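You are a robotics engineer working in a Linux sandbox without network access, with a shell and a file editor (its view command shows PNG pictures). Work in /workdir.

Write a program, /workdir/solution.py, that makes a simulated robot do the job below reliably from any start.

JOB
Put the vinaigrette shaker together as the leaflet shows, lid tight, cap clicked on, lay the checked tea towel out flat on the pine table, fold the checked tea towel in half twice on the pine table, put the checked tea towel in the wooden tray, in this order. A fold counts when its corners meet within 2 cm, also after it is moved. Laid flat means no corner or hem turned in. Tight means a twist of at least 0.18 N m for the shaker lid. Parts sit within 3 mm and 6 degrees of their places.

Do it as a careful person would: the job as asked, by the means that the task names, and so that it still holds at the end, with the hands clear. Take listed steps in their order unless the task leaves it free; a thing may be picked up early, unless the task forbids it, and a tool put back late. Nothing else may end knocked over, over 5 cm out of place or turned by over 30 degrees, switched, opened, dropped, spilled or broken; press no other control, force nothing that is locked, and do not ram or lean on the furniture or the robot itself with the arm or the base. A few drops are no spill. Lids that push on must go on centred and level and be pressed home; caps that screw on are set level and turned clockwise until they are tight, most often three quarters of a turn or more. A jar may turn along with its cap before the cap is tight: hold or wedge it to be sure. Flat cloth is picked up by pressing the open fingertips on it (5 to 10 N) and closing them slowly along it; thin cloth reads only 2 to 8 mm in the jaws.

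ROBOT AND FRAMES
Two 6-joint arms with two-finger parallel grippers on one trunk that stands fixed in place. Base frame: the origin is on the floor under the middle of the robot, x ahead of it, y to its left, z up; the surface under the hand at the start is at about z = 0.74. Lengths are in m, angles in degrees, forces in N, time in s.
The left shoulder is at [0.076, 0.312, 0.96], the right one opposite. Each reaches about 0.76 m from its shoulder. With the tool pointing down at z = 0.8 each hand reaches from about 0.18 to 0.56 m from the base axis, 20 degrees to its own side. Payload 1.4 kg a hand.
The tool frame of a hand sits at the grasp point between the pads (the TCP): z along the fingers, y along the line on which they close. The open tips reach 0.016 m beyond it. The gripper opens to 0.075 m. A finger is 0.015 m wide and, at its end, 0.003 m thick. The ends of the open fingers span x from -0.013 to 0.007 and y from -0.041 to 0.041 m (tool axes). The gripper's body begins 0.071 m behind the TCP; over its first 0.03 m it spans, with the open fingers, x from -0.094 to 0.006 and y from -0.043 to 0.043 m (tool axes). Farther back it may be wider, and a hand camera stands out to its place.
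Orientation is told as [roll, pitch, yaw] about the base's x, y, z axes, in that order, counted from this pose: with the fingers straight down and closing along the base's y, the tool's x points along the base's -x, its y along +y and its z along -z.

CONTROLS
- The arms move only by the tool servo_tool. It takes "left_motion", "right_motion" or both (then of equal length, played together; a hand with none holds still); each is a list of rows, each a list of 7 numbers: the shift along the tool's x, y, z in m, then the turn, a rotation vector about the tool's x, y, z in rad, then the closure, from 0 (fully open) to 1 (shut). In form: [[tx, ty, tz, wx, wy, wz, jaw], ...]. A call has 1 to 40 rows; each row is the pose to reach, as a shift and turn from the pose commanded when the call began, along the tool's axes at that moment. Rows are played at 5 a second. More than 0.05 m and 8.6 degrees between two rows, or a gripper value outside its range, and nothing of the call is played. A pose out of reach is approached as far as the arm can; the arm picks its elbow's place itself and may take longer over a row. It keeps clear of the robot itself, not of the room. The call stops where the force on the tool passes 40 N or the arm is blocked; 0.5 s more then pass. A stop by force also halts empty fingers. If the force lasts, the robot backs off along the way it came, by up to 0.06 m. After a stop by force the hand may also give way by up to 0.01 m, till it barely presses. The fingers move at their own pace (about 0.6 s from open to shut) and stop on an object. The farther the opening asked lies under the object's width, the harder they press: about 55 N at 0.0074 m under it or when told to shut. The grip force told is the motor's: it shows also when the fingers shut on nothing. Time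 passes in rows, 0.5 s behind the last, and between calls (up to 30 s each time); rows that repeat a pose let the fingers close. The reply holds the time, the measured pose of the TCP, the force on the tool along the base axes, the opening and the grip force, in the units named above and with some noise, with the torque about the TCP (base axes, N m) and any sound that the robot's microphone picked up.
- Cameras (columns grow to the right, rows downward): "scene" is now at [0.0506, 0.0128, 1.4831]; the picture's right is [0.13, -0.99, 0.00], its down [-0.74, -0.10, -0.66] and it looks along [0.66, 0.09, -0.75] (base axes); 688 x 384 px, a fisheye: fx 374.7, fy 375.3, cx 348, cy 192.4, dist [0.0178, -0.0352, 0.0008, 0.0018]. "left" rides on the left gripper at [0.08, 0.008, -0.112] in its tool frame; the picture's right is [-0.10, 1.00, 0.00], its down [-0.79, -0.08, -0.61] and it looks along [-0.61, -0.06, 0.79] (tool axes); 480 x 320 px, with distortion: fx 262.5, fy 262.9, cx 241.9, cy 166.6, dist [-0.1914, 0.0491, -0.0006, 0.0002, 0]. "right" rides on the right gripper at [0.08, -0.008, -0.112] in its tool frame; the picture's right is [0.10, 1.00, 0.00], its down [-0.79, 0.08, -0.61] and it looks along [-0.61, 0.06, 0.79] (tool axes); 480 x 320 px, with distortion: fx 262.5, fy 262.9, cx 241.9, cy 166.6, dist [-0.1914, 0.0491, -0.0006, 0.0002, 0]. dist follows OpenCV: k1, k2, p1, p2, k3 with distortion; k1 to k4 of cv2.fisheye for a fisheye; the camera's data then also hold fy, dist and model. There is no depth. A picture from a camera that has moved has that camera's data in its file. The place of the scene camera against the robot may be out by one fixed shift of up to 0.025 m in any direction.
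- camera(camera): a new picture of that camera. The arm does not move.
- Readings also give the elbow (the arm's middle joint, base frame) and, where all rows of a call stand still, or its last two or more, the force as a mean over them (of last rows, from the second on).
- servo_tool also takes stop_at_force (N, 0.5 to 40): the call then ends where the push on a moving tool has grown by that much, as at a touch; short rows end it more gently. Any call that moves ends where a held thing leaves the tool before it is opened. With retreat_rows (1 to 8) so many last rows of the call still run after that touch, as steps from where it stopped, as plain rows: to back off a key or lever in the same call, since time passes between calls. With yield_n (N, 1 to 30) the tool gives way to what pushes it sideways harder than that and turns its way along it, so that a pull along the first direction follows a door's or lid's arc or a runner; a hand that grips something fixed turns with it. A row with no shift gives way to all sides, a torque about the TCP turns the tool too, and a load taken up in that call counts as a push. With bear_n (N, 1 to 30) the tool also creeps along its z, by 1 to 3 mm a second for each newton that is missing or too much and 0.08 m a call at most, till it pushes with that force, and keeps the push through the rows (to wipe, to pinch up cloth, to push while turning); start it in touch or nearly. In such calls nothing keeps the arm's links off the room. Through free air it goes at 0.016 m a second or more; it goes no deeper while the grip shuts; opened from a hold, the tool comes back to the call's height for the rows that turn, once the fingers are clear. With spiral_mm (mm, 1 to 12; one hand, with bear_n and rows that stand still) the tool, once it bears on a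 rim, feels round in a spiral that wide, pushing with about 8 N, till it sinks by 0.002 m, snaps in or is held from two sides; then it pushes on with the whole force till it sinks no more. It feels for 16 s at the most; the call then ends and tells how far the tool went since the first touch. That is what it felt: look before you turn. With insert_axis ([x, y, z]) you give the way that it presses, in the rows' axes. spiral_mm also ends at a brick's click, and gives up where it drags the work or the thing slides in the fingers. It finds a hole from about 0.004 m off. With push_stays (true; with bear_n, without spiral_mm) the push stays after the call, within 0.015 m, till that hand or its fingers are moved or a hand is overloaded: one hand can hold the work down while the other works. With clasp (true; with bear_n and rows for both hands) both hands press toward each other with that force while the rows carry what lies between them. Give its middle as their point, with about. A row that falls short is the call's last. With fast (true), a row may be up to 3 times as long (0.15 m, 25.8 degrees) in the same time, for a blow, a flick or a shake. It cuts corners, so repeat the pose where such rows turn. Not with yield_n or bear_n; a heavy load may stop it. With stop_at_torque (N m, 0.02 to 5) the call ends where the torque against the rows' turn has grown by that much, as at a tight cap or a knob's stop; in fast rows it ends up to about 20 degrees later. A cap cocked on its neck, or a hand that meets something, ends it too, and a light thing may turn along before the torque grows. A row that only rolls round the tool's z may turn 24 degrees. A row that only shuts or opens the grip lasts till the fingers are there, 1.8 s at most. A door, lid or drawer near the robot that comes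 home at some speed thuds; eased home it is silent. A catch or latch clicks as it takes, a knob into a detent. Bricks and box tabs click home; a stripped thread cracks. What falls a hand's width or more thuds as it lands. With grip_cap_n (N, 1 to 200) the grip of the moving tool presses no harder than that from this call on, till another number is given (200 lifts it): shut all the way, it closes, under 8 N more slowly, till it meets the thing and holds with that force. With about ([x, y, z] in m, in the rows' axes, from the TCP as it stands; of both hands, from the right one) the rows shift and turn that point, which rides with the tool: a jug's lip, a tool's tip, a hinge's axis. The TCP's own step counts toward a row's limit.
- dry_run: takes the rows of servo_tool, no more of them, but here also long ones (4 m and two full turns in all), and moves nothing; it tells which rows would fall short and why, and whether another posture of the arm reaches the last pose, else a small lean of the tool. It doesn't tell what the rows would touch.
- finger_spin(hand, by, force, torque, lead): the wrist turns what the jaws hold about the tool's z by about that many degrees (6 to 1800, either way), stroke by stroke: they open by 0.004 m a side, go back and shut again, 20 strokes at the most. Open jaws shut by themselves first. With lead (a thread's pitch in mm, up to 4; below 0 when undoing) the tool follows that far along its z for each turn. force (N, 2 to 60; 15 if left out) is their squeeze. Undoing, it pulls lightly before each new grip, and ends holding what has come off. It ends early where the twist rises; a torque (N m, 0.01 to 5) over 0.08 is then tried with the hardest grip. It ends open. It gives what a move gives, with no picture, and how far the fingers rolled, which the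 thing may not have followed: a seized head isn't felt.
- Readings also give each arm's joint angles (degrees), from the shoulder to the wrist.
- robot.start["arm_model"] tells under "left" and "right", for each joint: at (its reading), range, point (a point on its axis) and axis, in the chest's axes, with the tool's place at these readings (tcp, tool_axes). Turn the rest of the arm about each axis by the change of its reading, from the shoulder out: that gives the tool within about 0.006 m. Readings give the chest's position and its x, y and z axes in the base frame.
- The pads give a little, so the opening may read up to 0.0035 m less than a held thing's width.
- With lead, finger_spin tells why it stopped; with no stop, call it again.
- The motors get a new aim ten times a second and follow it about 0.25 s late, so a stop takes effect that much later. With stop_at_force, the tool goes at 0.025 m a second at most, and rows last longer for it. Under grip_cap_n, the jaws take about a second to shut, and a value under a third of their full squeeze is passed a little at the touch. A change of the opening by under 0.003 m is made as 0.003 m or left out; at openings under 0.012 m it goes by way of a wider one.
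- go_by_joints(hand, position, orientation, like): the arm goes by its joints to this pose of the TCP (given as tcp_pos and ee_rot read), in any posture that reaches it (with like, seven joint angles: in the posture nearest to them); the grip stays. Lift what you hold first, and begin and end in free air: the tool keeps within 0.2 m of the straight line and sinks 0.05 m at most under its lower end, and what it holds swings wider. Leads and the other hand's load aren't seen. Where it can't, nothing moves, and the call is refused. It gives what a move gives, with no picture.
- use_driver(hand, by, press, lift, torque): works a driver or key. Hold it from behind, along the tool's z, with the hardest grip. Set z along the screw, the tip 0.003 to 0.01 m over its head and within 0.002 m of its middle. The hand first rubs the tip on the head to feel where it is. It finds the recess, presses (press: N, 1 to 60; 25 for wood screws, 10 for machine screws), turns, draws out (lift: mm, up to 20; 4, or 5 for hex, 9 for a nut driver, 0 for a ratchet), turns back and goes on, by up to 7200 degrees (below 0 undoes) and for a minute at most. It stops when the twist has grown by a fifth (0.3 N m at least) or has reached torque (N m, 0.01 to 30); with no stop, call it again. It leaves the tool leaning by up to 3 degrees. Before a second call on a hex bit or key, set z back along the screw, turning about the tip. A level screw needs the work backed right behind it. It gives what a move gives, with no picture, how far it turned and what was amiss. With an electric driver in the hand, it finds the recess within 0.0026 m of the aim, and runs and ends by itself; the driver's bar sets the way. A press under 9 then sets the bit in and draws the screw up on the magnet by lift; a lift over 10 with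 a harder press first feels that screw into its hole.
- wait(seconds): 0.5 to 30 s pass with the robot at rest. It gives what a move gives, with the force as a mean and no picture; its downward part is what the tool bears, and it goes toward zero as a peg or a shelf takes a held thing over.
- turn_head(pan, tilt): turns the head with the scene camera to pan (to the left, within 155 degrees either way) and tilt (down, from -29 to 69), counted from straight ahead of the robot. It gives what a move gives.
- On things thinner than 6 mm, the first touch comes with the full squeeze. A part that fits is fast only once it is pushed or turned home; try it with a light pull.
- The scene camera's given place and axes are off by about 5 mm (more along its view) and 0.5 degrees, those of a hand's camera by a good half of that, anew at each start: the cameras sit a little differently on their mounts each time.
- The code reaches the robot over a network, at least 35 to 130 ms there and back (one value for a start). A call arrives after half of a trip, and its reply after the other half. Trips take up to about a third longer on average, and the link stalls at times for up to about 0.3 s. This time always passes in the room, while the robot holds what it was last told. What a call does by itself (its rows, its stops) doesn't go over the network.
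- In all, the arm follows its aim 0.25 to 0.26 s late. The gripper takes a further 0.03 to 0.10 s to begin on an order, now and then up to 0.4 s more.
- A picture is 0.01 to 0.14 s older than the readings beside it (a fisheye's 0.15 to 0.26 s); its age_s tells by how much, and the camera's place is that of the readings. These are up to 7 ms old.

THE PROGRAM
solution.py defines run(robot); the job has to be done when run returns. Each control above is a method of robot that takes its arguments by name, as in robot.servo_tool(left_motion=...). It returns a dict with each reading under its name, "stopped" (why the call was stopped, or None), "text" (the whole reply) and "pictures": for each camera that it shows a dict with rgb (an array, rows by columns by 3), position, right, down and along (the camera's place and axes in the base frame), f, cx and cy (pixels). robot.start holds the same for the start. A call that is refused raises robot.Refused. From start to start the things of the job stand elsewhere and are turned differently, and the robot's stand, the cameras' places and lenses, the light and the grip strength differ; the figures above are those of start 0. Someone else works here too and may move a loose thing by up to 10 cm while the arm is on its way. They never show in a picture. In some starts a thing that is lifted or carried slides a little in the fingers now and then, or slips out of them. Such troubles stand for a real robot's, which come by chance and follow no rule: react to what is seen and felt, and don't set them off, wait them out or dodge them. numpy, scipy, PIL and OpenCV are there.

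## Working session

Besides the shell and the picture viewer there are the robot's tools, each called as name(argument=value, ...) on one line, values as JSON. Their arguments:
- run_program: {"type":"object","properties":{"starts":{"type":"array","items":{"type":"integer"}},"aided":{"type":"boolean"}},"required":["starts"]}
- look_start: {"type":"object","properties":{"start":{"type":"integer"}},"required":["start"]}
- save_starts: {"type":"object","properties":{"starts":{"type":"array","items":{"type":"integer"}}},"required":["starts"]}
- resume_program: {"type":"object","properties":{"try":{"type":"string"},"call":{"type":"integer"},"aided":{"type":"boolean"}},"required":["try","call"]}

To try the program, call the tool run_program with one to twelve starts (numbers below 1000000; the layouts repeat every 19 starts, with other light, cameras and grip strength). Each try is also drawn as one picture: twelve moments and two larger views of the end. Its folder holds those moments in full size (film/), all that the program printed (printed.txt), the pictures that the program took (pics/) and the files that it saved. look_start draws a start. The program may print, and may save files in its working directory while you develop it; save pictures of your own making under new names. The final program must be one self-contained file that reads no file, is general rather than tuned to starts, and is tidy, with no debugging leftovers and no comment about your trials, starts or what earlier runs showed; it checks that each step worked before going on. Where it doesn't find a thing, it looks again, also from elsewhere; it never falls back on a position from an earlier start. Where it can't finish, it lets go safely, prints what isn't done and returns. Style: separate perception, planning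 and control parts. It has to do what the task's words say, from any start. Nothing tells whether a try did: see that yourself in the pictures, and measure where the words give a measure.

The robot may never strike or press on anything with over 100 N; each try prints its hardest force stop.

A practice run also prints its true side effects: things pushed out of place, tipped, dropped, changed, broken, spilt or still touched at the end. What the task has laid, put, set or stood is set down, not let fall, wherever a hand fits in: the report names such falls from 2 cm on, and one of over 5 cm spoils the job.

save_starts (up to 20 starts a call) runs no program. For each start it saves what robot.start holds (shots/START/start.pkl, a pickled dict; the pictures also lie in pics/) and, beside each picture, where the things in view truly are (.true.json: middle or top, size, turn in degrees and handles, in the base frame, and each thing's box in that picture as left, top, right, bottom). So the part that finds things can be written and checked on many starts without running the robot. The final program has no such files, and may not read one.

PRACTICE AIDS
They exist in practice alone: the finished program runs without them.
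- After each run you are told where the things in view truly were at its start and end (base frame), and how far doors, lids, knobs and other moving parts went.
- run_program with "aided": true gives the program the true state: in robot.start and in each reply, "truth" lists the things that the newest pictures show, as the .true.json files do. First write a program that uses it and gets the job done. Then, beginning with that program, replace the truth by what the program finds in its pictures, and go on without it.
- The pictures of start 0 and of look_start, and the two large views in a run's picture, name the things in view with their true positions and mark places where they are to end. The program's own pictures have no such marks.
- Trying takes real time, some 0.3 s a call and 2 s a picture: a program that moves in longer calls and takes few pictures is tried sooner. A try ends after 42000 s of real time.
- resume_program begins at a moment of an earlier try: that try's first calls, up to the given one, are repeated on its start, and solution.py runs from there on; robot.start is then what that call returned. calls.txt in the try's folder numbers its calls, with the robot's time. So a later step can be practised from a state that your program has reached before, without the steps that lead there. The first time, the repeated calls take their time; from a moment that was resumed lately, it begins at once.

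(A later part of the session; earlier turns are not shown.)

```bash
cd /workdir/dev; cat src/40_control.py src/50_job.py src/52_shaker.py
```

```text
# ======================================================================================
# Control
# ======================================================================================

class Arm:
    """One arm: its calibration, its last reading, and the aim that its servo holds."""

    def __init__(self, name, start):
        self.name = name
        self.side = 1 if name == "left" else -1
        self.chain = Chain(self.side)
        self.errors = np.zeros(9)
        self.read(start)
        self.rated_mount = self.chain.forward(self.q).inverse().then(camera_pose(start["pictures"][name]))
        self.mount = self.rated_mount
        self.aim, self.goal = self.q.copy(), self.q.copy()
        self.course = np.zeros(6)
        self.trim = np.zeros((2, 6))
        self.unsure = np.ones(6, bool)
        self.gap = self.opening
        self.load = np.zeros(3)

    def read(self, reply):
        axes = Rotation.from_euler("xyz", reply[self.name + "_ee_rot"], degrees=True).as_matrix()
        self.q = self.chain.inverse(Pose(vec(reply[self.name + "_tcp_pos"]), axes @ FINGERS_DOWN))
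        self.force = vec(reply.get(self.name + "_mean force", reply[self.name + "_force"]))
        self.torque = vec(reply[self.name + "_torque"])
        self.opening = reply[self.name + "_opening"]

    @property
    def pose(self):
        return self.chain.true_pose(self.q, self.errors)

    @property
    def target(self):
        """The pose that the arm was last sent to."""
        return self.chain.true_pose(self.goal, self.errors)

    def joints_for(self, pose):
        return self.chain.reading_for(pose, self.errors)

    def margin(self, pose):
        return self.chain.margin(self.joints_for(pose))

    def outward(self, point):
        """The bearing of a point from this arm's base."""
        return bearing(point - self.chain.base)

    def lead(self, q, course):
        """What the aim has to be ahead by for joints that move the way of `course`."""
        trim = np.where(course > 0, self.trim[0], self.trim[1])
        return course * self.chain.play(q) + abs(course) * trim

    def learn(self, run_in):
        """After a move through free air, takes in how far the joints really trailed."""
        moved = (run_in * self.course > 0.5) & (abs(self.course) > 0.99)
        miss = np.where(moved, self.aim - self.q - self.lead(self.q, self.course), 0)
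        astray = self.unsure | (abs(miss) > 1)
        self.aim = self.aim - np.where(astray, miss, 0)
        for row, way in enumerate((self.course > 0, self.course < 0)):
            self.trim[row] = np.clip(self.trim[row] + np.where(way & ~astray, 0.7 * miss, 0), -1, 1)
        self.unsure &= ~moved

    def lose_aim(self):
        """The robot has set a new aim by itself: it is guessed from the force on the tool."""
        self.aim = self.q + self.chain.deflection(self.q, -self.force * (norm(self.force) > 4))
        self.goal = self.q.copy()
        self.course, self.load = np.zeros(6), np.zeros(3)
        self.unsure[:] = True


@dataclass
class Step:
    """One row for one arm: joint angles, the opening, and the force that the tool pushes with."""
    q: np.ndarray
    gap: float
    push: np.ndarray


class Rig:
    """Moves the arms to true poses and takes pictures with true camera poses."""

    ROW_SHIFT, ROW_TURN = 0.048, 8.3

    def __init__(self, robot):
        self.robot = robot
        self.left, self.right = self.arms = Arm("left", robot.start), Arm("right", robot.start)
        self.scene_error = np.zeros(6)
        self.reply = robot.start

    def other(self, arm):
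        return self.left if arm is self.right else self.right

    def call(self, name, **arguments):
        self.reply = getattr(self.robot, name)(**arguments)
        for arm in self.arms:
            arm.read(self.reply)
        return self.reply

    def look(self, arm=None):
        """A picture by this arm's camera, or by the scene camera."""
        name = arm.name if arm else "scene"
        picture = self.robot.camera(camera=name)["pictures"][name]
        if arm is None:
            return View(picture, corrected(camera_pose(picture), self.scene_error))
        arm.q = arm.chain.inverse(camera_pose(picture).then(arm.rated_mount.inverse()))
        return View(picture, arm.pose.then(arm.mount), arm.q, arm.pose)

    def play(self, tracks, hold=2, free=True, **options):
        """Plays tracks of equal length, {arm: [Step]}. Tells whether a stop asked for in `options` came."""
        rows = {arm: self._rows(arm, steps + steps[-1:] * hold) for arm, steps in tracks.items()}
        rows = self._refined(rows)
        count = len(next(iter(rows.values()))) - 1
        for first in range(0, count, 40):
            batch = {arm: track[first:first + 41] for arm, track in rows.items()}
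            motions = {arm.name + "_motion": self._relative(arm, track) for arm, track in batch.items()}
            for arm, track in batch.items():
                arm.aim, arm.course, step = track[-1]
                arm.goal, arm.gap, arm.load = step.q, step.gap, step.push
            if self._servo(list(batch), motions, options):
                return True
            for arm, track in batch.items():
                if "bear_n" in options:
                    arm.lose_aim()
                elif free and hold and first + 40 >= count and not arm.load.any():
                    arm.learn(arm.goal - track[max(len(track) - hold - 5, 0)][2].q)
        return False

    def _servo(self, arms, motions, options):
        reply = self.call("servo_tool", **motions, **options)
        stopped = reply["stopped"] or ("out of reach" if "out of reach" in reply["text"] else None)
        if not stopped:
            return False
        for arm in arms:
            arm.lose_aim()
        if "left the tool" in stopped:
            raise Dropped(stopped)
        if not {"stop_at_force", "stop_at_torque"} & set(options) or "reach" in stopped:
            raise Trouble(f"the arm was stopped: {stopped}")
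        return True

    @staticmethod
    def _rows(arm, steps):
        """The aims that make the soft, sticky joints pass through the steps."""
        rows, course, last = [(arm.aim, arm.course, Step(arm.goal, arm.gap, arm.load))], arm.course, arm.goal
        for step in steps:
            course = np.clip(course + (step.q - last) / 0.06, -1, 1)
            last = step.q
            aim = step.q + arm.lead(step.q, course) + arm.chain.deflection(step.q, step.push)
            rows.append((np.clip(aim, Chain.LOW + 0.5, Chain.HIGH - 0.5), course, step))
        return rows

    def _refined(self, rows):
        """Splits rows that are longer than the servo takes."""
        parts = 1
        for arm, track in rows.items():
            poses = [arm.chain.forward(row[0]) for row in track]
            sizes = [max(norm(b.p - a.p) / self.ROW_SHIFT, norm(rotvec_of(a.R.T @ b.R)) / self.ROW_TURN)
                     for a, b in zip(poses, poses[1:])]
            parts = np.maximum(parts, np.ceil(sizes)).astype(int)
        return {arm: track[:1] + [(a[0] + (b[0] - a[0]) * k / n, b[1], b[2])
                                  for a, b, n in zip(track, track[1:], parts) for k in range(1, n + 1)]
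                for arm, track in rows.items()}

    def _relative(self, arm, track):
        origin = arm.chain.forward(track[0][0]).inverse()
        rows = []
        for aim, _, step in track[1:]:
            pose = origin.then(arm.chain.forward(aim))
            closure = min(max(1 - step.gap / WIDEST, 0), 1)
            rows.append(vec(pose.p, np.radians(rotvec_of(pose.R)), closure).tolist())
        return rows

    def follow(self, routes, pace=0.03, gap=None, push=None, least=1, **options):
        """Takes the arms together along {arm: [Pose]}, by their joints from pose to pose."""
        knots = {}
        for arm, poses in routes.items():
            joints = [arm.joints_for(pose) for pose in poses]
            if min(arm.chain.margin(q) for q in joints) < 0:
                raise Trouble(f"a pose is out of the {arm.name} arm's reach")
            knots[arm] = np.array([arm.goal] + joints)
        lengths = np.max([[self._length(arm, a, b, pace) for a, b in zip(q, q[1:])]
                          for arm, q in knots.items()], axis=0)
        marks = np.r_[0, np.cumsum(lengths + 1e-6)]
        count = max(least, math.ceil(marks[-1]) + (marks[-1] > 2))
        shares = np.arange(1, count + 1) / count
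        places = marks[-1] * (shares - 0.06 * np.sin(2 * np.pi * shares))
        tracks = {}
        for arm, q in knots.items():
            joints = np.array([np.interp(places, marks, column) for column in q.T]).T
            end_gap = arm.gap if gap is None else gap
            end_push = np.zeros(3) if push is None else push
            tracks[arm] = [Step(row, arm.gap + (end_gap - arm.gap) * share, arm.load + (end_push - arm.load) * share)
                           for row, share in zip(joints, shares)]
        return self.play(tracks, **options)

    @staticmethod
    def _length(arm, a, b, pace):
        """The number of rows that the way between two postures takes."""
        poses = [arm.chain.forward(a + (b - a) * share) for share in (0, 0.5, 1)]
        return sum(max(norm(v.p - u.p) / pace, norm(rotvec_of(u.R.T @ v.R)) / 5.8) for u, v in zip(poses, poses[1:]))

    def straight(self, goals, **options):
        """Takes the tools together in straight lines to {arm: Pose}."""
        count = max(math.ceil(max(norm(pose.p - arm.target.p) / 0.02, norm(rotvec_of(arm.target.R.T @ pose.R)) / 8))
                    for arm, pose in goals.items()) or 1
        return self.follow({arm: [arm.target.toward(pose, k / count) for k in range(1, count + 1)]
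                            for arm, pose in goals.items()}, **options)

    def settle(self, goals, within=0.001, tries=6, way=-UP):
        """Works off what friction has left between the tools and {arm: Pose}, across `way`.

        Tiny moves stick and slip, so the joints back off and ease in again, from the side that
        suits a further move along `way`.
        """
        for attempt in range(tries + 1):
            tracks = {}
            for arm, pose in goals.items():
                wanted, error = arm.joints_for(pose), pose.p - arm.pose.p
                if norm(error - 0.7 * way * (error @ way)) > within * (1 + attempt / 8) or abs(wanted - arm.q).max() > 1:
                    run_in = wanted - arm.joints_for(pose.shifted(-0.008 * way))
                    run_in = np.where(run_in < -0.1, -1, 1) * np.clip(abs(run_in), 0.8, 2)
                    tracks[arm] = [Step(wanted - run_in * share, arm.gap, np.zeros(3))
                                   for share in (1.0, 1.1, 1.1, 1.1, 1.03, 0.55, 0.22, 0.07, 0)]
            trace("settle", [round(1000 * norm((pose.p - arm.pose.p)[:2]), 1) for arm, pose in goals.items()], level=2)  #DBG
            if not tracks or attempt == tries:
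                break
            self.play(tracks)

    def grip(self, arms, gap, rows=1, hold=2, **options):
        """Sets the opening while the arms keep their aims."""
        motions = {}
        for arm in arms:
            gaps = np.linspace(arm.gap, gap, rows + 1)[1:].tolist() + [gap] * hold
            motions[arm.name + "_motion"] = [[0.0] * 6 + [min(max(1 - g / WIDEST, 0), 1)] for g in gaps]
            arm.gap = gap
        self._servo(arms, motions, options)

    def relax(self, *arms):
        """Stops pushing, where the tools are."""
        self.follow({arm: [arm.pose] for arm in arms}, least=3, free=False)

    def travel(self, arm, pose, height=OVERHEAD, **options):
        """Goes up, over everything at this height, and down to a pose."""
        if arm.target.p[2] < height - 0.02:
            top = overhead(arm, arm.target, height)
            self.straight({arm: top}, hold=0)
        self.follow({arm: [overhead(arm, pose, height), pose]}, **options)


# ======================================================================================
# The job
# ======================================================================================

def park(rig, *arms):
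    rig.follow({arm: [parking(arm)] for arm in arms or rig.arms}, pace=0.04, gap=WIDEST)


def calibrate(rig):
    """Calibrates arms and cameras. Returns the table's layout and the views of the board."""
    park(rig)
    rig.call("turn_head", pan=0, tilt=58)
    overview = rig.look()
    board, tray = find_board(overview), find_tray(overview)
    if board is None or tray is None:
        raise Trouble("the board or the tray is not to be seen")
    fit = Calibration(rig.arms, board, tray)
    fit.add(None, overview, fit.BOARD, fit.TRAY)
    tours = {rig.right: [(pose, fit.TRAY) for pose in tray_viewpoints(rig.right, tray)], rig.left: []}
    for arm, tour in tours.items():
        for pose, slab in tour + [(pose, fit.BOARD) for pose in board_viewpoints(arm, board)]:
            rig.follow({arm: [pose]}, hold=3)
            fit.add(arm, rig.look(arm), slab)
        park(rig, arm)
    fit.solve((40, 25, 12, 6), [fit.BOARD])
    fit.solve((16, 10, 6, 3, 3), [fit.BOARD, fit.TRAY])
    trace("calibrated", fit.x.round(1), [fit.support(arm) for arm in (None, *rig.arms)])  #DBG
    keep("fit", rig.arms, board, tray)  #DBG
    rig.scene_error = fit.scene_error(fit.x)
    for arm in rig.arms:
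        arm.errors, arm.mount = fit.errors(arm, fit.x), fit.mount(arm, fit.x)
    for shot in fit.shots:
        shot.view.pose = fit.camera(shot.arm, shot.view, fit.x)
    layout = Layout(overview, fit.slab(fit.BOARD, fit.x), fit.slab(fit.TRAY, fit.x))
    return layout, [shot.view for shot in fit.shots if fit.BOARD in shot.cues]


class ShakerJob:
    """Assembles the shaker with the left hand; the right one holds the bottle for the last twist."""

    SEATS = {STRAINER: (BOTTLE, 0.112), LID: (BOTTLE, 0.109), CAP: (LID, 0.026)}

    def __init__(self, rig, layout, views):
        self.rig, self.arm, self.layout = rig, rig.left, layout
        self.parts = find_parts(SCORES, views, layout)
        self.held = None

    def room(self, *without):
        return Room(self.layout, [part for kind, part in self.parts.items() if kind not in without])

    def shot(self):
        return Cues(self.rig.look(self.arm), self.layout)

    def search(self, kind):
        """Looks for a part all over the table, then from other places."""
        views = []
        for wide in (False, True):
            for pose in search_viewpoints(self.arm, self.layout.board, wide):
                self.rig.travel(self.arm, pose, hold=3)
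                views.append(self.rig.look(self.arm))
            park(self.rig, self.arm)
            views.append(self.rig.look())
            others = [part for part in self.parts.values() if part.kind is not kind]
            found = find_parts([kind], views, self.layout, others)
            if found:
                return found[kind]
        raise Trouble(f"the {kind.name} is not to be found")

    def locate(self, kind):
        """Measures a loose part from close by, and searches for it if it is not where it was."""
        for _ in range(3):
            part = self.parts.pop(kind, None) or self.search(kind)
            shots = []
            for pose in close_viewpoints(self.arm, part, self.room()):
                self.rig.travel(self.arm, pose, pose.p[2] if shots else OVERHEAD, hold=3, gap=WIDEST)
                shots.append(self.shot())
            part, support = fit_either_way(part, shots, self.layout.board)
            trace("located", kind.name, support, part.middle, part.tilt, verdict(part))  #DBG
            if support > kind.doubt:
                self.parts[kind] = part
                return part
        raise Trouble(f"the {kind.name} cannot be made out")

    def pick(self, kind, pose):
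        """Takes a part with the tool at this pose, after a last look at it."""
        rig, arm, part = self.rig, self.arm, self.parts[kind]
        if pose is None:
            raise Trouble(f"there is no way to take the {kind.name}")
        rig.travel(arm, pose.raised(0.04), hold=3, gap=gap_for(kind))
        seen, support = fit_part(part, [self.shot()], vec(3, 3, 3 if part.tilt > 60 else 0.5, 1, 1), (6, 4, 3, 2))
        shift = at_height(seen.middle - part.middle, 0)
        trace("last look", support, shift * 1000)  #DBG
        if support < 0.7 * kind.doubt or norm(shift) > 0.008:
            raise Trouble(f"the {kind.name} is no longer where it was")
        pose = pose.shifted(shift)
        rig.straight({arm: pose.raised(0.006)}, pace=0.012)
        rig.settle({arm: pose.raised(0.006)}, within=0.0015)
        rig.straight({arm: pose}, least=3)
        grip = arm.pose.inverse().then(part.pose.shifted(shift))
        rig.grip([arm], 0, hold=7, grip_cap_n=GRASPS[kind].force)
        trace("gripped", arm.opening, (arm.pose.p - pose.p) * 1000)  #DBG
        self.held = Part(kind, centred(grip, kind))
        del self.parts[kind]
        if not 1.6 * kind.radius - 0.003 < arm.opening < 2 * kind.radius + 0.004:
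            self.held = None
            self.let_go(kind)
            raise Trouble(f"the {kind.name} is not in the fingers as it should be")
        rig.straight({arm: pose.raised(0.04)}, pace=0.012)

    def measure_held(self, shot):
        """Brings the place of the held part in the fingers up to date."""
        part = Part(self.held.kind, shot.view.hand.then(self.held.pose))
        seen, support = fit_held(part, shot)
        trace("held", support, shot.view.hand.to_local(seen.middle) * 1000, angle_between(seen.axis, part.axis), verdict(seen))  #DBG
        if support > 0.7 * part.kind.doubt:
            self.held = Part(part.kind, shot.view.hand.inverse().then(seen.pose))

    def carry(self, goal, target=None, roll=None):
        """Brings the held part over its goal, which lies on the part `target` if one is given.

        Looks at both there and returns the tool's pose that sets it down.
        """
        kind, room = self.held.kind, self.room(BOTTLE, STRAINER, LID) if target else self.room()
        for rise in (0.06 if target else 0.03, None):
            pose = plan_placing(self.arm, self.held.pose, goal, room, roll)
            if pose is None:
                raise Trouble(f"there is no way to set the {kind.name} down")
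            if rise is None:
                return pose
            roll = self.arm.joints_for(pose)[5]
            self.rig.travel(self.arm, overhead(self.arm, pose, pose.p[2] + rise), hold=3)
            shot = self.shot()
            self.measure_held(shot)
            if target:
                shot.hide(Part(kind, shot.view.hand.then(self.held.pose)))
                seen, support = fit_part(self.parts[target], [shot], vec(2, 2, 0.3, 0.1, 0.1), (5, 3, 2))
                shift = at_height(seen.middle - self.parts[target].middle, 0)
                trace("target", support, shift * 1000, verdict(seen))  #DBG
                if support < 0.6 * target.doubt or norm(shift) > 0.006:
                    raise Trouble(f"the {target.name} is no longer where it was")
                goal = Part(kind, goal.pose.shifted(shift))

    def lower(self, pose, force, above=0.012):
        """Sets the held part down and presses it. Returns how far above its goal it has stayed."""
        rig, arm = self.rig, self.arm
        rig.straight({arm: pose.raised(above)}, pace=0.012)
        rig.settle({arm: pose.raised(above)})
        rig.straight({arm: pose}, pace=0.004, free=False, hold=0)
        rig.follow({arm: [pose]}, push=-UP * force, least=4)
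        trace("lowered", (arm.pose.p - pose.p) * 1000, arm.force)  #DBG
        return arm.pose.p[2] - pose.p[2]

    def let_go(self, kind):
        rig, arm = self.rig, self.arm
        if self.held:
            self.parts[kind], self.held = Part(kind, arm.pose.then(self.held.pose)), None
        rig.relax(arm)
        rig.grip([arm], gap_for(kind), rows=3)
        rig.straight({arm: leant_into_reach(arm, arm.target.backed(0.03).raised(0.015), 1) or arm.target}, pace=0.012)

    def put(self, goal):
        """Sets the held part down on the table or the board."""
        self.lower(self.carry(goal), 4)
        self.let_go(goal.kind)

    def stand_bottle(self):
        bottle = self.locate(BOTTLE)
        room = self.room(BOTTLE)
        site = plan_site(self.arm, room, bottle)
        if bottle.tilt > 60 and plan_raising(self.arm, bottle, site, room) is None:
            grasp, pose = plan_relaying(self.arm, bottle, site, room) or (None, None)
            self.pick(BOTTLE, grasp)
            self.rig.travel(self.arm, pose.raised(0.03))
            self.lower(pose, 4)
            self.let_go(BOTTLE)
            bottle = self.locate(BOTTLE)
        if bottle.tilt > 5 or norm(bottle.pose.p - site) > 0.02:
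            self.pick(BOTTLE, plan_raising(self.arm, bottle, site, room) if bottle.tilt > 60
                      else plan_grasp(self.arm, bottle, room))
            self.put(standing(BOTTLE, site))
            bottle = self.locate(BOTTLE)
        if bottle.tilt > 5:
            raise Trouble("the bottle does not stand")

    def seat(self, kind):
        base, height = self.SEATS[kind]
        return standing(kind, self.parts[base].at(height))

    def bring(self, kind, target, roll=None):
        """Fetches a part and returns the tool's pose that seats it, with the part held over that."""
        part = self.locate(kind)
        self.pick(kind, plan_grasp(self.arm, part, self.room(kind)))
        return self.carry(self.seat(kind), target, roll)

    def inspect(self, kind):
        """How far a part that was fitted lies off its seat: sideways, upward, and its tilt."""
        seat, shots = self.seat(kind), []
        for pose in close_viewpoints(self.arm, seat, self.room(*SCORES)):
            self.rig.travel(self.arm, pose, pose.p[2], hold=3, gap=WIDEST)
            shots.append(self.shot())
        part, support = fit_part(seat, shots, vec(6, 6, 5, 10, 10))
        offset = part.middle - seat.middle
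        trace("inspected", kind.name, support, offset * 1000, part.tilt, verdict(part))  #DBG
        if support < kind.doubt:
            self.parts.pop(kind, None)
            raise Trouble(f"the {kind.name} is not on the shaker")
        self.parts[kind] = part
        return norm(offset[:2]), offset[2], part.tilt

    def insert_strainer(self):
        self.lower(self.bring(STRAINER, BOTTLE), 5)
        self.let_go(STRAINER)
        aside, above, tilt = self.inspect(STRAINER)
```

```bash
cd /workdir/dev; cat src/30_planning.py
```

```text
# ======================================================================================
# Planning
# ======================================================================================

WIDEST = 0.075
OVERHEAD = 0.935
PLATFORM_FRONT, PLATFORM_TOP = 0.137, 0.89


def box_points(x, y, z):
    """Points all over the faces of a box, given its three ranges."""
    points = np.stack(np.meshgrid(*(np.linspace(*span, int((span[1] - span[0]) / 0.012) + 2) for span in (x, y, z))), -1)
    inner = np.zeros(points.shape[:3], bool)
    inner[1:-1, 1:-1, 1:-1] = True
    return points[~inner]


BODY_POINTS = np.vstack([box_points((-0.095, 0.012), (-0.08, 0.08), (-0.16, -0.066)),
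                         box_points((0.02, 0.095), (-0.022, 0.022), (-0.14, -0.097))])


def gripper_points(gap):
    """Points on the gripper, in the tool frame. Each finger is a wedge that widens backward."""
    fingers = []
    for z in np.arange(0.016, -0.066, -0.008):
        back = np.interp(z, (-0.065, -0.022, 0, 0.016), (-0.09, -0.04, -0.02, -0.009))
        for x in np.linspace(back, 0.006, int(-back / 0.009) + 2):
            fingers += [(x, side * (gap / 2 + out), z) for side in (-1, 1) for out in (0, 0.003 + 0.28 * (0.016 - z))]
    return np.vstack([fingers, BODY_POINTS])


class Room:
    """What a gripper has to keep clear of."""

    def __init__(self, layout, parts, heap=True):
        heights = layout.heights * (layout.heights > BOARD_HEIGHT)
        if heap:
            depth = WORKTOP.cell * ndimage.distance_transform_edt(layout.heap)
            heights = np.maximum(heights, np.minimum(2 * depth, 0.075))
        self.layout = layout
        points = np.vstack([WORKTOP.points(TABLE + heights)[heights > 0]] + [part.surface() for part in parts])
        self.tree, self.plan = cKDTree(points), cKDTree(points[:, :2])

    def distance(self, points):
        """How far the nearest of the points is from anything but the table, up to 3 cm."""
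        platform = np.maximum(points[:, 0] - PLATFORM_FRONT, points[:, 2] - PLATFORM_TOP)
        return min(self.tree.query(points, distance_upper_bound=0.03)[0].min(), platform.min(), 0.03)

    def clearance(self, pose, gap):
        """The same for a gripper. Its fingertips may come near the table, the rest of it not."""
        local = gripper_points(gap)
        points = pose.to_base(local)
        over = points[:, 2] - TABLE - BOARD_HEIGHT * (self.layout.board.distance(points) < 0)
        return min(self.distance(points), (over + 0.008 * (local[:, 2] > -0.01)).min())

    def elbow_room(self, places):
        """The level distance of places from the nearest thing."""
        return self.plan.query(np.asarray(places)[..., :2])[0]


def leant_into_reach(arm, pose, margin=5):
    """The pose, leant about its TCP no more than it takes for the arm to reach it; or None."""
    side = np.cross(heading(arm.outward(pose.p)), UP)
    for lean in sorted(range(-39, 80, 3), key=abs):
        leant = Pose(pose.p, rotation(side * lean) @ pose.R)
        if arm.margin(leant) > margin:
            return leant
    return None


def reaching(arm, point, yaw=None, lean=0.0):
    """A pose at a point, as near to this yaw and outward lean as the arm can do."""
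    out = arm.outward(point)
    yaw = out if yaw is None else out + np.clip(wrap(yaw - out), -100, 100)
    pose = leant_into_reach(arm, Pose(vec(point), tool_axes(yaw, lean, out)))
    if pose is None:
        raise Trouble(f"the {arm.name} arm does not reach {np.round(point, 2)}")
    return pose


def overhead(arm, pose, height=OVERHEAD):
    """The pose, raised to a height at which the hand passes over everything."""
    raised = Pose(at_height(pose.p, max(pose.p[2], height)), pose.R)
    return leant_into_reach(arm, raised) or reaching(arm, raised.p)


def parking(arm):
    return Pose(vec(0.2, 0.5 * arm.side, 1.0), tool_axes(40 * arm.side, 10))


def board_viewpoints(arm, board):
    """Poses, high over the parts, from which a hand's camera sees the board in varied ways."""
    x, y = board.centre
    if arm.side > 0:
        places = [(0.24, y + 0.02, 0.94, 0), (x - 0.02, y + 0.09, 0.94, -80), (0.44, y - 0.02, 0.95, -110),
                  (x - 0.02, y - 0.09, 0.94, 75), (0.26, y - 0.17, 0.97, 40), (0.40, y - 0.2, 0.96, 70)]
    else:
        places = [(0.23, y - 0.17, 0.96, 25), (0.26, y - 0.24, 0.94, 65), (0.36, y - 0.20, 0.95, 95),
                  (0.42, y - 0.27, 0.93, 125), (0.34, y - 0.36, 0.98, 90)]
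    return [reaching(arm, vec(point), yaw) for *point, yaw in places]


def tray_viewpoints(arm, tray):
    x, y = tray.centre
    places = [(x + 0.02, y - 0.02, 0.95, 40), (x + 0.09, y, 0.96, -10), (x, y - 0.03, 0.95, -95)]
    return [reaching(arm, vec(point), yaw) for *point, yaw in places]


def search_viewpoints(arm, board, wide):
    """Poses from which the camera covers where the parts may be; `wide` gives other ones."""
    y = board.centre[1]
    if wide:
        places = [(0.3, y + 0.16, 1.0, 30), (0.48, y + 0.1, 0.97, -60), (0.5, y - 0.1, 0.97, 0),
                  (0.42, y - 0.27, 0.97, -30), (0.27, y - 0.25, 0.97, -100), (0.27, y - 0.05, 0.97, 60)]
    else:
        places = [(0.3, y + 0.05, 0.97, -60), (0.47, y, 0.96, -20), (0.45, y - 0.17, 0.96, -40), (0.3, y - 0.17, 0.97, 30)]
    return [reaching(arm, vec(point), yaw) for *point, yaw in places]


def close_viewpoints(arm, part, room):
    """Two poses from which the camera sees a part from close by and from different sides."""
    point = vec(np.clip(part.middle[0], 0.26, 0.5), part.middle[1], max(part.surface()[:, 2].max() + 0.07, 0.86))
    poses = []
    for turn in (-45, 45):
        choices = [reaching(arm, point + UP * rise, arm.outward(point) + turn) for rise in (0, 0.04, 0.08)]
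        poses.append(next((pose for pose in choices if room.clearance(pose, WIDEST) > 0.025), choices[-1]))
    return poses


@dataclass
class Grasp:
    """How a kind of part is taken: the TCP's height over its foot, and the squeeze."""
    height: float
    force: float


GRASPS = {BOTTLE: Grasp(0.105, 35), STRAINER: Grasp(0.0245, 20), LID: Grasp(0.02, 45), CAP: Grasp(0.02, 40)}


def gap_for(kind):
    return min(2 * kind.radius + 0.022, WIDEST)


def awkwardness(arm, pose, room, gap, rise=0.04):
    """The cost of a pose that is come at from above; infinite where it can't be used."""
    poses = (pose, pose.raised(rise))
    margin = min(arm.margin(each) for each in poses)
    clearance = min(room.clearance(each, gap) for each in poses) if margin > 3 else 0
    if clearance < 0.005:
        return math.inf
    roll = arm.joints_for(pose)[5]
    return 3 * max(1 - margin / 15, 0) + 4 * max(1 - clearance / 0.02, 0) + abs(roll) / 120


def best(options):
    """The choice of the cheapest (cost, choice), or None if none can be used."""
    cost, choice = min(options, key=lambda option: option[0], default=(math.inf, None))
    return choice if cost < math.inf else None


def spun(pose, angle):
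    return Pose(pose.p, pose.R @ rotation(UP * angle))


def plan_grasp(arm, part, room):
    """The tool's pose for taking a part that stands or leans, or None."""
    options, gap = [], gap_for(part.kind)
    for lean, spin in itertools.product((0, -10, 10, -20, 20, 30), range(0, 360, 15)):
        tips = Pose(UP * (GRASPS[part.kind].height - 0.01), tool_axes(0, lean))
        pose = spun(part.pose, spin).then(tips.backed(0.01))
        options.append((awkwardness(arm, pose, room, gap) + abs(lean) / 8 + 8 * abs(pose.R[2, 1]), pose))
    return best(options)


def plan_placing(arm, grip, goal, room, roll=None):
    """The tool's pose that puts a part, held at `grip` in the tool frame, in the place of `goal`.

    The part is round, so the tool may be anywhere about its axis: by choice at this wrist roll.
    """
    options = []
    for spin in range(0, 360, 5):
        pose = spun(goal.pose, spin).then(grip.inverse())
        cost = awkwardness(arm, pose, room, gap_for(goal.kind))
        if roll is not None and cost < math.inf:
            cost += abs(arm.joints_for(pose)[5] - roll) / 8
        options.append((cost, pose))
    return best(options)


def free_places(arm, room, radius, clear):
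    """Level places, in easy reach, for a foot of this radius, with their costs: `clear` off all else is best."""
    layout = room.layout
    points = Grid((0.27, 0.52), (-0.15, 0.55), 0.01).points(TABLE).reshape(-1, 3)
    edge, space = layout.board.distance(points), room.elbow_room(points)
    points[edge < 0, 2] += BOARD_HEIGHT
    reach = norm((points - arm.chain.base)[:, :2])
    usable = (abs(edge) > radius + 0.012) & (space > radius + 0.025) & (reach < 0.42) & (reach > 0.26)
    usable &= layout.at(points, grown(layout.bare, -22)) > 0
    costs = 40 * np.maximum(clear - space, 0) + 8 * abs(reach - 0.34)
    return points[usable], costs[usable]


def plan_site(arm, room, bottle):
    """Where to stand the bottle for the work: on the pine by choice, where its rim shows best."""
    points, costs = free_places(arm, room, BOTTLE.radius, 0.11)
    left_of_board = points[:, 1] > room.layout.board.centre[1]
    costs = costs + 0.7 * (points[:, 2] > TABLE) + 0.7 * left_of_board + 2 * norm((points - bottle.middle)[:, :2])
    return best(zip(costs, points))


def plan_stand(arm, room):
    """Where the shaker is to end: beyond the board from where the towel will lie."""
    points, costs = free_places(arm, room, BOTTLE.radius, 0.11)
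    return best(zip(costs + 20 * abs(room.layout.board.centre[1] + 0.13 - points[:, 1]), points))


def standing(kind, foot):
    return Part(kind, Pose(vec(foot), np.eye(3)))


def lying_grasps(bottle, pitches, height):
    """Tool poses across a lying bottle; at a positive pitch the fingers point toward its foot."""
    for pitch, side in itertools.product(pitches, (0, 180)):
        way = bearing(-bottle.axis)
        yield pitch, Pose(bottle.at(height), tool_axes(way + side, pitch, way))


def plan_raising(arm, bottle, site, room):
    """A grasp on the lying bottle with which it can be stood on the site, or None."""
    options = []
    for pitch, pose in lying_grasps(bottle, range(30, 61, 10), 0.07):
        cost = awkwardness(arm, pose, room, WIDEST)
        if cost < math.inf and plan_placing(arm, pose.inverse().then(bottle.pose), standing(BOTTLE, site), room):
            options.append((cost + abs(pitch - 50) / 20, pose))
    return best(options)


def plan_relaying(arm, bottle, site, room):
    """A grasp on the lying bottle, and the tool's pose that lays it where it can be raised."""
    grasps = sorted(((awkwardness(arm, pose, room, WIDEST) + abs(pitch) / 25, pose)
                     for pitch, pose in lying_grasps(bottle, range(-40, 41, 10), 0.06)), key=lambda option: option[0])
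    points, costs = free_places(arm, room, 0.045, 0.1)
    for (cost, grasp), point in itertools.product(grasps[:3], points[np.argsort(costs)][:60:6]):
        for turn in (90, -90, 120, -120, 150, -150, 180) if cost < math.inf else ():
            turned = rotation(UP * (arm.outward(point) + turn - bearing(bottle.axis)))
            shift = point + UP * BOTTLE.radius - bottle.middle
            pose, laid = (each.turned(turned, bottle.middle).shifted(shift) for each in (grasp, bottle.pose))
            laid = Part(BOTTLE, laid)
            level = len({room.layout.board.distance(laid.at(height)) < 0.005 for height in (0, 0.06, 0.12)}) == 1
            if (level and room.distance(laid.surface()) > 0.015 and awkwardness(arm, pose, room, WIDEST) < 4
                    and plan_raising(arm, laid, site, room)):
                return grasp, pose
    return None
```

```bash
cd /workdir/dev; cat src/24_parts.py src/23_layout.py
```

```text
@dataclass(frozen=True)
class Kind:
    """A round part. Rings are (radius, height over its foot). A contour is a cue and the solids,
    each spanned by rings, inside whose joint outline that cue is high."""
    name: str
    rings: tuple
    contours: tuple
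    doubt: float = 0.6

    @property
    def radius(self):
        return max(radius for radius, _ in self.rings)

    @property
    def height(self):
        return self.rings[-1][1]


BOTTLE = Kind("bottle", ((0.028, 0.0), (0.028, 0.092), (0.0245, 0.1), (0.0245, 0.12)),
              (("glass", ((0.027, 0.0), (0.027, 0.094)), ((0.024, 0.1), (0.024, 0.119))), ("line", ((0.025, 0.119),))), 0.3)
LID = Kind("lid", ((0.0295, 0.0), (0.0295, 0.023), (0.0095, 0.029), (0.0095, 0.038)),
           (("teal", ((0.0277, 0.001), (0.0285, 0.0235), (0.009, 0.038))), ("hole", ((0.0053, 0.0365),))))
STRAINER = Kind("strainer", ((0.019, 0.0), (0.0245, 0.008), (0.0245, 0.014)),
                (("light", ((0.0243, 0.014),)),))
HOLE_CIRCLE, HOLE_RADIUS = 0.0105, 0.0025
CAP = Kind("cap", ((0.0135, 0.0), (0.0135, 0.017)), (("light", ((0.013, 0.017),)),))


def ring_points(rings, count=48):
    """Points on rings; a ring that is off the axis has its middle's x and y as further entries."""
    turns = np.linspace(0, 2 * np.pi, count, endpoint=False)
    return np.vstack([np.c_[r * np.cos(turns), r * np.sin(turns), np.full(count, h)] + (vec(middle, 0) if middle else 0)
                      for r, h, *middle in rings])


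@dataclass
class Part:
    """A part with the pose of its foot; the pose's z is the part's axis."""
    kind: Kind
    pose: Pose

    @property
    def axis(self):
        return self.pose.R[:, 2]

    @property
    def tilt(self):
        return angle_between(self.axis, UP)

    @property
    def middle(self):
        return self.at(self.kind.height / 2)

    @property
    def top(self):
        return self.at(self.kind.height)

    def at(self, height):
        return self.pose.p + self.axis * height

    def surface(self):
        radii, heights = np.transpose(self.kind.rings)
        levels = np.linspace(0, self.kind.height, int(self.kind.height / 0.008) + 2)
        return self.pose.to_base(ring_points(zip(np.interp(levels, heights, radii), levels), 24))

    def footprint(self, grid):
        mask = np.zeros(grid.shape, np.uint8)
        hull = cv2.convexHull(grid.cells(self.surface())[:, ::-1].round().astype(np.int32))
        return cv2.fillConvexPoly(mask, hull, 1) > 0


def part_at(kind, middle, axis=UP):
    return Part(kind, Pose(vec(middle) - axis * kind.height / 2, rotation_between(UP, axis)))


class Cues:
    """Images of a view in which the parts stand out, each with a mask of where it tells nothing."""

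    def __init__(self, view, layout):
        colours = Colours(view)
        self.view, self.white = view, np.clip(colours.cloth * 1.25, 0, 1)
        red, green = colours.image[..., 0], colours.image[..., 1]
        teal = np.clip((green - red) / (green + red + 25) * 2, 0, 1)
        robot = grown(grown(colours.dark & (teal < 0.2), -5), 8)
        ground = view.on_level(np.indices(red.shape[::-1])[:, ::4, ::4].T, TABLE + 0.004)
        on_board = cv2.resize(layout.board.distance(ground), red.shape[::-1]) < 0
        cluttered = cv2.resize(layout.at(ground, ~layout.bare | grown(layout.heap, 4)), red.shape[::-1]) > 0.1
        tint = -colours.red - np.median(-colours.red[on_board]) if on_board.any() else 0
        glass = np.where(on_board, tint / 0.08, colours.cloth / 0.45) * (teal < 0.3)
        light = green / colours.pine
        line = cv2.morphologyEx(np.log(colours.image[..., 2] + 10), cv2.MORPH_TOPHAT, disc(3))
        self.images = {"teal": teal, "light": light * 3, "hole": -np.log(light + 0.05),
                       "glass": np.clip(glass, -0.3, 1.3), "line": line * 3}
        self.blind = dict.fromkeys(self.images, robot)
        self.blind["glass"] = robot | cluttered | grown(on_board, 5) & ~grown(on_board, -5)

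    def hide(self, part):
        """Takes what a part covers out of account."""
        hull = cv2.convexHull(self.view.project(part.surface()).round().astype(np.int32))
        covered = grown(cv2.fillConvexPoly(np.zeros(self.white.shape, np.uint8), hull, 1), 4)
        self.blind = {cue: mask | covered for cue, mask in self.blind.items()}

    def level(self, image, z):
        return self.view.from_above(image.astype(np.float32), SHELF, z)

    def weight(self, cue, z, reach=0):
        """How much the cue counts in each cell of a level: more where the camera is near."""
        seen = grown(self.level(~self.blind[cue], z) > 0.95, -reach)
        return seen * np.minimum(0.3 / norm(SHELF.points(z) - self.view.pose.p), 1)


def outline_of(view, pose, rings, spacing=4.0):
    """Points, in the part's frame, on the outline of rings in a view, with their pixel normals."""
    points = ring_points(rings)
    pixels = view.project(pose.to_base(points))
    hull = cv2.convexHull(pixels.astype(np.float32), returnPoints=False)[:, 0]
    hull = np.append(hull, hull[0])
    marks = np.r_[0, np.cumsum(norm(np.diff(pixels[hull], axis=0)))]
    places = np.linspace(0, marks[-1], int(np.clip(marks[-1] / spacing, 8, 80)), endpoint=False)
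    points = np.array([np.interp(places, marks, column) for column in points[hull].T]).T
    pixels = view.project(pose.to_base(points))
    along = unit(np.roll(pixels, -1, 0) - np.roll(pixels, 1, 0))
    return points, pixels, np.c_[along[:, 1], -along[:, 0]]


def joint_outline(view, pose, solids):
    """Like outline_of, less the points that another of the solids covers."""
    outlines, kept = [outline_of(view, pose, rings) for rings in solids], []
    for outline in outlines:
        free = np.ones(len(outline[0]), bool)
        for _, pixels, normals in (other for other in outlines if other is not outline):
            free &= ((outline[1][:, None] - pixels) * normals).sum(-1).max(1) > 0
        kept.append([column[free] for column in outline])
    return [np.vstack(columns) for columns in zip(*kept)]


def contours_in(shot, kind, pose):
    """A part's contours. The strainer's include its holes, turned as the picture shows them."""
    if kind is not STRAINER:
        return kind.contours
    circle = ring_points([(HOLE_CIRCLE, kind.height)], 72)
    darkness = sample(shot.images["hole"], shot.view.project(pose.to_base(circle)))
    phase = np.angle(darkness @ np.exp(6j * np.arctan2(circle[:, 1], circle[:, 0])), deg=True) / 6
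    middles = [np.zeros(2)] + [HOLE_CIRCLE * heading(phase + angle)[:2] for angle in range(0, 360, 60)]
    return kind.contours + tuple(("hole", ((HOLE_RADIUS, kind.height, *middle),)) for middle in middles)


def fit_part(part, shots, spread, reaches=(9, 6, 4, 3, 2), rests_on=None):
    """Moves a part until its contours lie on the edges in the Cues `shots`.

    spread: how far it may shift (mm) along and turn (degrees) about its own axes. Each of
    several pictures may also slide by a pixel or two, for what the calibration has left.
    Returns the part and the share of its visible contours that the pictures bear out.
    """
    kind, middle = part.kind, UP * part.kind.height / 2
    spread = vec(spread, [1.5 if len(shots) > 1 else 1e-3] * 2 * len(shots))

    def posed(x):
        turn = rotation(vec(x[3:5], 0))
        return part.pose.then(Pose(x[:3] / 1000 + middle - turn @ middle, turn))

    def priors(x):
        if rests_on is None:
            return x / spread
        return vec(x / spread, (posed(x).to_base(ring_points(kind.rings))[:, 2].min() - rests_on) / 0.0004)

    def misses(x):
        pose, slides = posed(x), x[5:].reshape(-1, 2)
        return np.concatenate([((shots[k].view.project(pose.to_base(points)) + slides[k] - found) * normals).sum(1)
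                               for k, points, found, normals in edges])

    x = np.zeros(len(spread))
    for reach in reaches:
        edges, visible = [], 0
        for k, shot, (cue, *solids) in [(k, shot, contour) for k, shot in enumerate(shots)
                                        for contour in contours_in(shot, kind, posed(x))]:
            points, pixels, normals = joint_outline(shot.view, posed(x), solids)
            if cue == "hole" and (reach > 6 or np.ptp(pixels, axis=0).max() < 4.5):
                continue
            pixels = pixels + x[5:].reshape(-1, 2)[k]
            offsets, falls = steepest_fall(shot.images[cue], pixels, normals, min(reach, 3) if cue == "hole" else reach)
            found = pixels + normals * offsets[:, None]
            seen = shot.view.shows(found) & (sample(shot.blind[cue].astype(np.float32), found) < 0.1)
            good = seen & (falls > 0.12)
            if good.any():
                edges.append((k, points[good], found[good], normals[good]))
            visible += seen.sum()
        if sum(len(edge[1]) for edge in edges) < 8:
            return part, 0.0
        x = robust_fit(misses, priors, x, spread, max(reach / 4, 0.5), weight=0.6)
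    return Part(kind, posed(x)), np.exp(-(misses(x) / 1.5) ** 2).sum() / max(visible, 20)


def support_under(part, board):
    """The height of what the part's lowest point rests on."""
    if part.tilt > 60:
        on_board = max(board.distance(part.at(h)) for h in (0.02, 0.08)) < 0
    else:
        on_board = part.tilt < 7 and board.distance(part.middle) < 0.6 * part.kind.rings[0][0]
    return TABLE + BOARD_HEIGHT * on_board


def fit_resting(part, shots, board, reaches=(9, 6, 4, 3)):
    """Fits a part that stands, leans or lies on the table or the board."""
    free = 25.0 if abs(board.distance(part.middle)) < part.kind.radius + 0.01 or part.tilt > 7 else 3.0
    part, _ = fit_part(part, shots, vec(15, 15, 15 if part.tilt > 60 else 4, free, free), reaches)
    if part.tilt < 7:
        part, free = part_at(part.kind, part.middle), 0.01
    return fit_part(part, shots, vec(5, 5, 5, free, free), (3, 2), support_under(part, board))


def fit_either_way(part, shots, board):
    """Like fit_resting; a lying part is also tried end for end."""
    guesses = [part] + [part_at(part.kind, part.middle, -part.axis)] * (part.tilt > 60)
    return max((fit_resting(guess, shots, board) for guess in guesses), key=lambda fit: fit[1])


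def centred(grip, kind):
    """A part's pose in the tool frame once the flat pads have closed on it."""
    axis = unit(grip.R[:, 2] * (1, 0, 1))
    middle = grip.to_base(UP * kind.height / 2) * (1, 0, 1)
    across = vec(0, 1, 0)
    return Pose(middle - axis * kind.height / 2, np.c_[np.cross(across, axis), across, axis])


def fit_held(part, shot):
    """Fits a part in the fingers, where it can slide along the pads and pivot between them."""
    return max((fit_part(Part(part.kind, part.pose.shifted(shot.view.hand.R[:, 2] * slid)), [shot],
                         vec(4, 0.7, 4, 1.5, 6), (8, 5, 3, 2)) for slid in (0, 0.006)), key=lambda fit: fit[1])


SHELF = Grid((0.17, 0.68), (-0.30, 0.58), 0.002)


def blurred(image, radius):
    return cv2.filter2D(image.astype(np.float32), -1, disc(radius) / np.float32(disc(radius).sum()))


def around(image, radius):
    """What lies at this radius from each cell, in twelve directions."""
    shifts = (np.c_[np.eye(2), radius * heading(angle)[:2]] for angle in range(0, 360, 30))
    return np.array([cv2.warpAffine(image, shift, image.shape[::-1]) for shift in shifts])


def agreed(shots, cue, z, score, reach=0):
    """The mean of the views' scores on a level, low where few of them see it."""
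    weights = [shot.weight(cue, z, reach) for shot in shots]
    return sum(score(shot, z) * weight for shot, weight in zip(shots, weights)) / (sum(weights) + 0.25)


def lid_scores(shots):
    teal = agreed(shots, "teal", TABLE + 0.02, lambda shot, z: shot.level(shot.images["teal"], z))
    yield blurred(teal, 14), TABLE + 0.024, UP


def strainer_scores(shots):
    """Its top is a white disc whose middle the holes make darker."""
    def score(shot, z):
        light, white = shot.level(shot.images["light"], z) + 0.1, shot.level(shot.white, z)
        rim = np.sort(around(light, 9), axis=0)[:6].mean(0)
        holes = np.clip(1 - blurred(light, 6) / (rim + 0.01), 0, 0.15) / 0.15
        return cv2.dilate(holes * blurred(white, 11) ** 4, disc(2))

    yield blurred(agreed(shots, "light", TABLE + 0.019, score, 8), 1), TABLE + 0.013, UP


def cap_scores(shots):
    """Its top is a white disc that is lighter than what lies round it, on every side."""
    def score(shot, z):
        light, white = np.log(shot.level(shot.images["light"], z) + 0.1), shot.level(shot.white, z)
        steps = np.sort(np.clip(around(light, 4.5) - around(light, 9), -0.2, 0.15), axis=0)
        return cv2.dilate(np.maximum(steps[:6].mean(0), 0) / 0.15 * blurred(white, 4) ** 2, disc(1))

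    for z in (TABLE + 0.017, TABLE + 0.023):
        yield blurred(agreed(shots, "light", z, score, 6), 1), z - 0.0085, UP


def bottle_scores(shots):
    """Its glass tints what lies behind it: at three heights if it stands, in a strip if it lies."""
    def glass(shot, z):
        return shot.level(np.clip(shot.images["glass"], 0, 1), z)

    low, middle, high = (agreed(shots, "glass", TABLE + height, glass) for height in (0.03, 0.06, 0.09))
    filled = np.minimum.reduce([blurred(layer, 12) for layer in (low, middle, high)])
    yield filled - 0.5 * blurred(middle, 30), TABLE + 0.063, UP
    offsets = (np.indices((81, 81)).transpose(1, 2, 0) - 40) * SHELF.cell
    for yaw in range(0, 180, 10):
        distance = Slab(np.zeros(2), yaw, (0.115, 0.052)).distance(offsets)
        inside, outside = distance < 0, (distance > 0.004) & (distance < 0.016)
        kernel = (inside / inside.sum() - 0.7 * outside / outside.sum()).astype(np.float32)
        yield cv2.filter2D(low.astype(np.float32), -1, kernel), TABLE + 0.028, heading(yaw)


SCORES = {LID: lid_scores, STRAINER: strainer_scores, BOTTLE: bottle_scores, CAP: cap_scores}


def find_part(kind, shots, board, taken):
    """Searches the views for a part, outside the cells `taken`. Returns it, or None."""
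    layers = list(SCORES[kind](shots))
    scores = np.where(taken, -1, [layer[0] for layer in layers])
    best = (0.0, None)
    for _ in range(3):
        layer, *cell = np.unravel_index(scores.argmax(), scores.shape)
        score, (_, z, axis) = scores.max(), layers[layer]
        if score < max(0.15, best[0]):
            break
        part, support = fit_either_way(part_at(kind, vec(SHELF.place(cell), z), axis), shots, board)
        trace("find", kind.name, score, support, part.middle, part.tilt)  #DBG
        if support > 0.55 * kind.doubt and min(score, 1) * support > best[0]:
            best = (min(score, 1) * support, part)
        scores[:, norm(SHELF.points(0)[..., :2] - SHELF.place(cell)) < kind.radius] = -1
    return best[1]


def find_parts(kinds, views, layout, known=()):
    """The parts of these kinds that the views show, as {kind: part}."""
    shots = [Cues(view, layout) for view in views]
    taken = layout.at(SHELF.points(0), grown(~layout.bare, 5) | layout.heap) > 0
    for part in known:
        taken |= grown(part.footprint(SHELF), 4)
    found = {}
    for kind in SCORES:
        part = kind in kinds and find_part(kind, shots, layout.board, taken)
        if part:
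            found[kind] = part
            taken |= grown(part.footprint(SHELF), 4)
    return found


def largest_piece(mask, weight=None):
    labels, count = ndimage.label(mask)
    if not count:
        return mask
    return labels == 1 + np.argmax(ndimage.sum(mask if weight is None else weight, labels, range(1, count + 1)))


def convex_hull(mask):
    hull = np.zeros(mask.shape, np.uint8)
    if mask.any():
        cv2.fillConvexPoly(hull, cv2.convexHull(cv2.findNonZero(mask.astype(np.uint8))), 1)
    return hull > 0


def towel_mask(view, grid, white_ground, z=TABLE + 0.003):
    """The cells that the towel covers. Over `white_ground` only its red tells it from the rest."""
    colours, reach = Colours(view), round(0.016 / grid.cell)
    lit = view.from_above((colours.brightness > 0.2).astype(np.float32), grid, z) > 0.9
    cloth, red = (view.from_above(cue, grid, z) for cue in (colours.cloth, colours.red))
    checks = lit & (cloth > 0.55) & (red > 0.075)
    body = grown(grown(checks, reach), -reach)
    body = largest_piece(grown(grown(body, -1), 1))
    mask = body | lit & (cloth > 0.55) & (red > -0.06) & grown(body, 2 * reach) & ~white_ground
    return ndimage.binary_fill_holes(largest_piece(grown(grown(mask, -1), 1), body))


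class Layout:
    """What stays put on the table, as maps on the WORKTOP grid."""

    def __init__(self, view, board, tray):
        self.board, self.tray = board, tray
        colours, points = Colours(view), WORKTOP.points(TABLE)
        cloth = view.from_above(colours.cloth, WORKTOP)
        lit = view.from_above(colours.brightness, WORKTOP) > 0.35
        pine = grown(grown(lit & (cloth < 0.45), -3), 3)
        rows = pine[(points[:, 0, 0] > 0.2) & (points[:, 0, 0] < 0.6)].mean(0) > 0.15
        self.table = convex_hull(np.tile(rows, (len(points), 1)))
        on_board = board.distance(points) < 0.008
        towel = towel_mask(view, WORKTOP, on_board | (points[..., 0] > 0.6))
        paper = grown(grown(lit & (cloth > 0.7) & self.table & (points[..., 0] > 0.56) & ~grown(towel, 1), -9), 9)
        self.leaflet = convex_hull(largest_piece(paper)) if paper.sum() > 300 else points[..., 0] > 0.62
        self.leaflet = convex_hull(self.leaflet | np.roll(self.leaflet, 2, 0) & (points[..., 0] > 0.6))
        self.heap = towel_mask(view, WORKTOP, np.ones(WORKTOP.shape, bool))
        self.bare = self.table & ~self.leaflet & (tray.distance(points) > 0)
        self.bare[[0, -1]] = self.bare[:, [0, -1]] = False
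        self.heights = np.maximum.reduce([
            BOARD_HEIGHT * (board.distance(points) < 0),
            TRAY_HEIGHT * (abs(tray.distance(points) + 0.003) < 0.008),
            np.minimum(3.2 * WORKTOP.cell * ndimage.distance_transform_edt(self.leaflet) + 0.03, 0.27) * self.leaflet])

    @staticmethod
    def at(points, image):
        """The values of a WORKTOP map under these points."""
        cells = np.moveaxis(WORKTOP.cells(points), -1, 0)
        return ndimage.map_coordinates(image.astype(np.float32), cells, order=0, mode="nearest")

    def towel(self, view, grid):
        points = grid.points(0)
        white = (self.board.distance(points) < 0.004) | (self.at(points, grown(self.leaflet, 1) | ~self.table) > 0)
        return towel_mask(view, grid, white)
```

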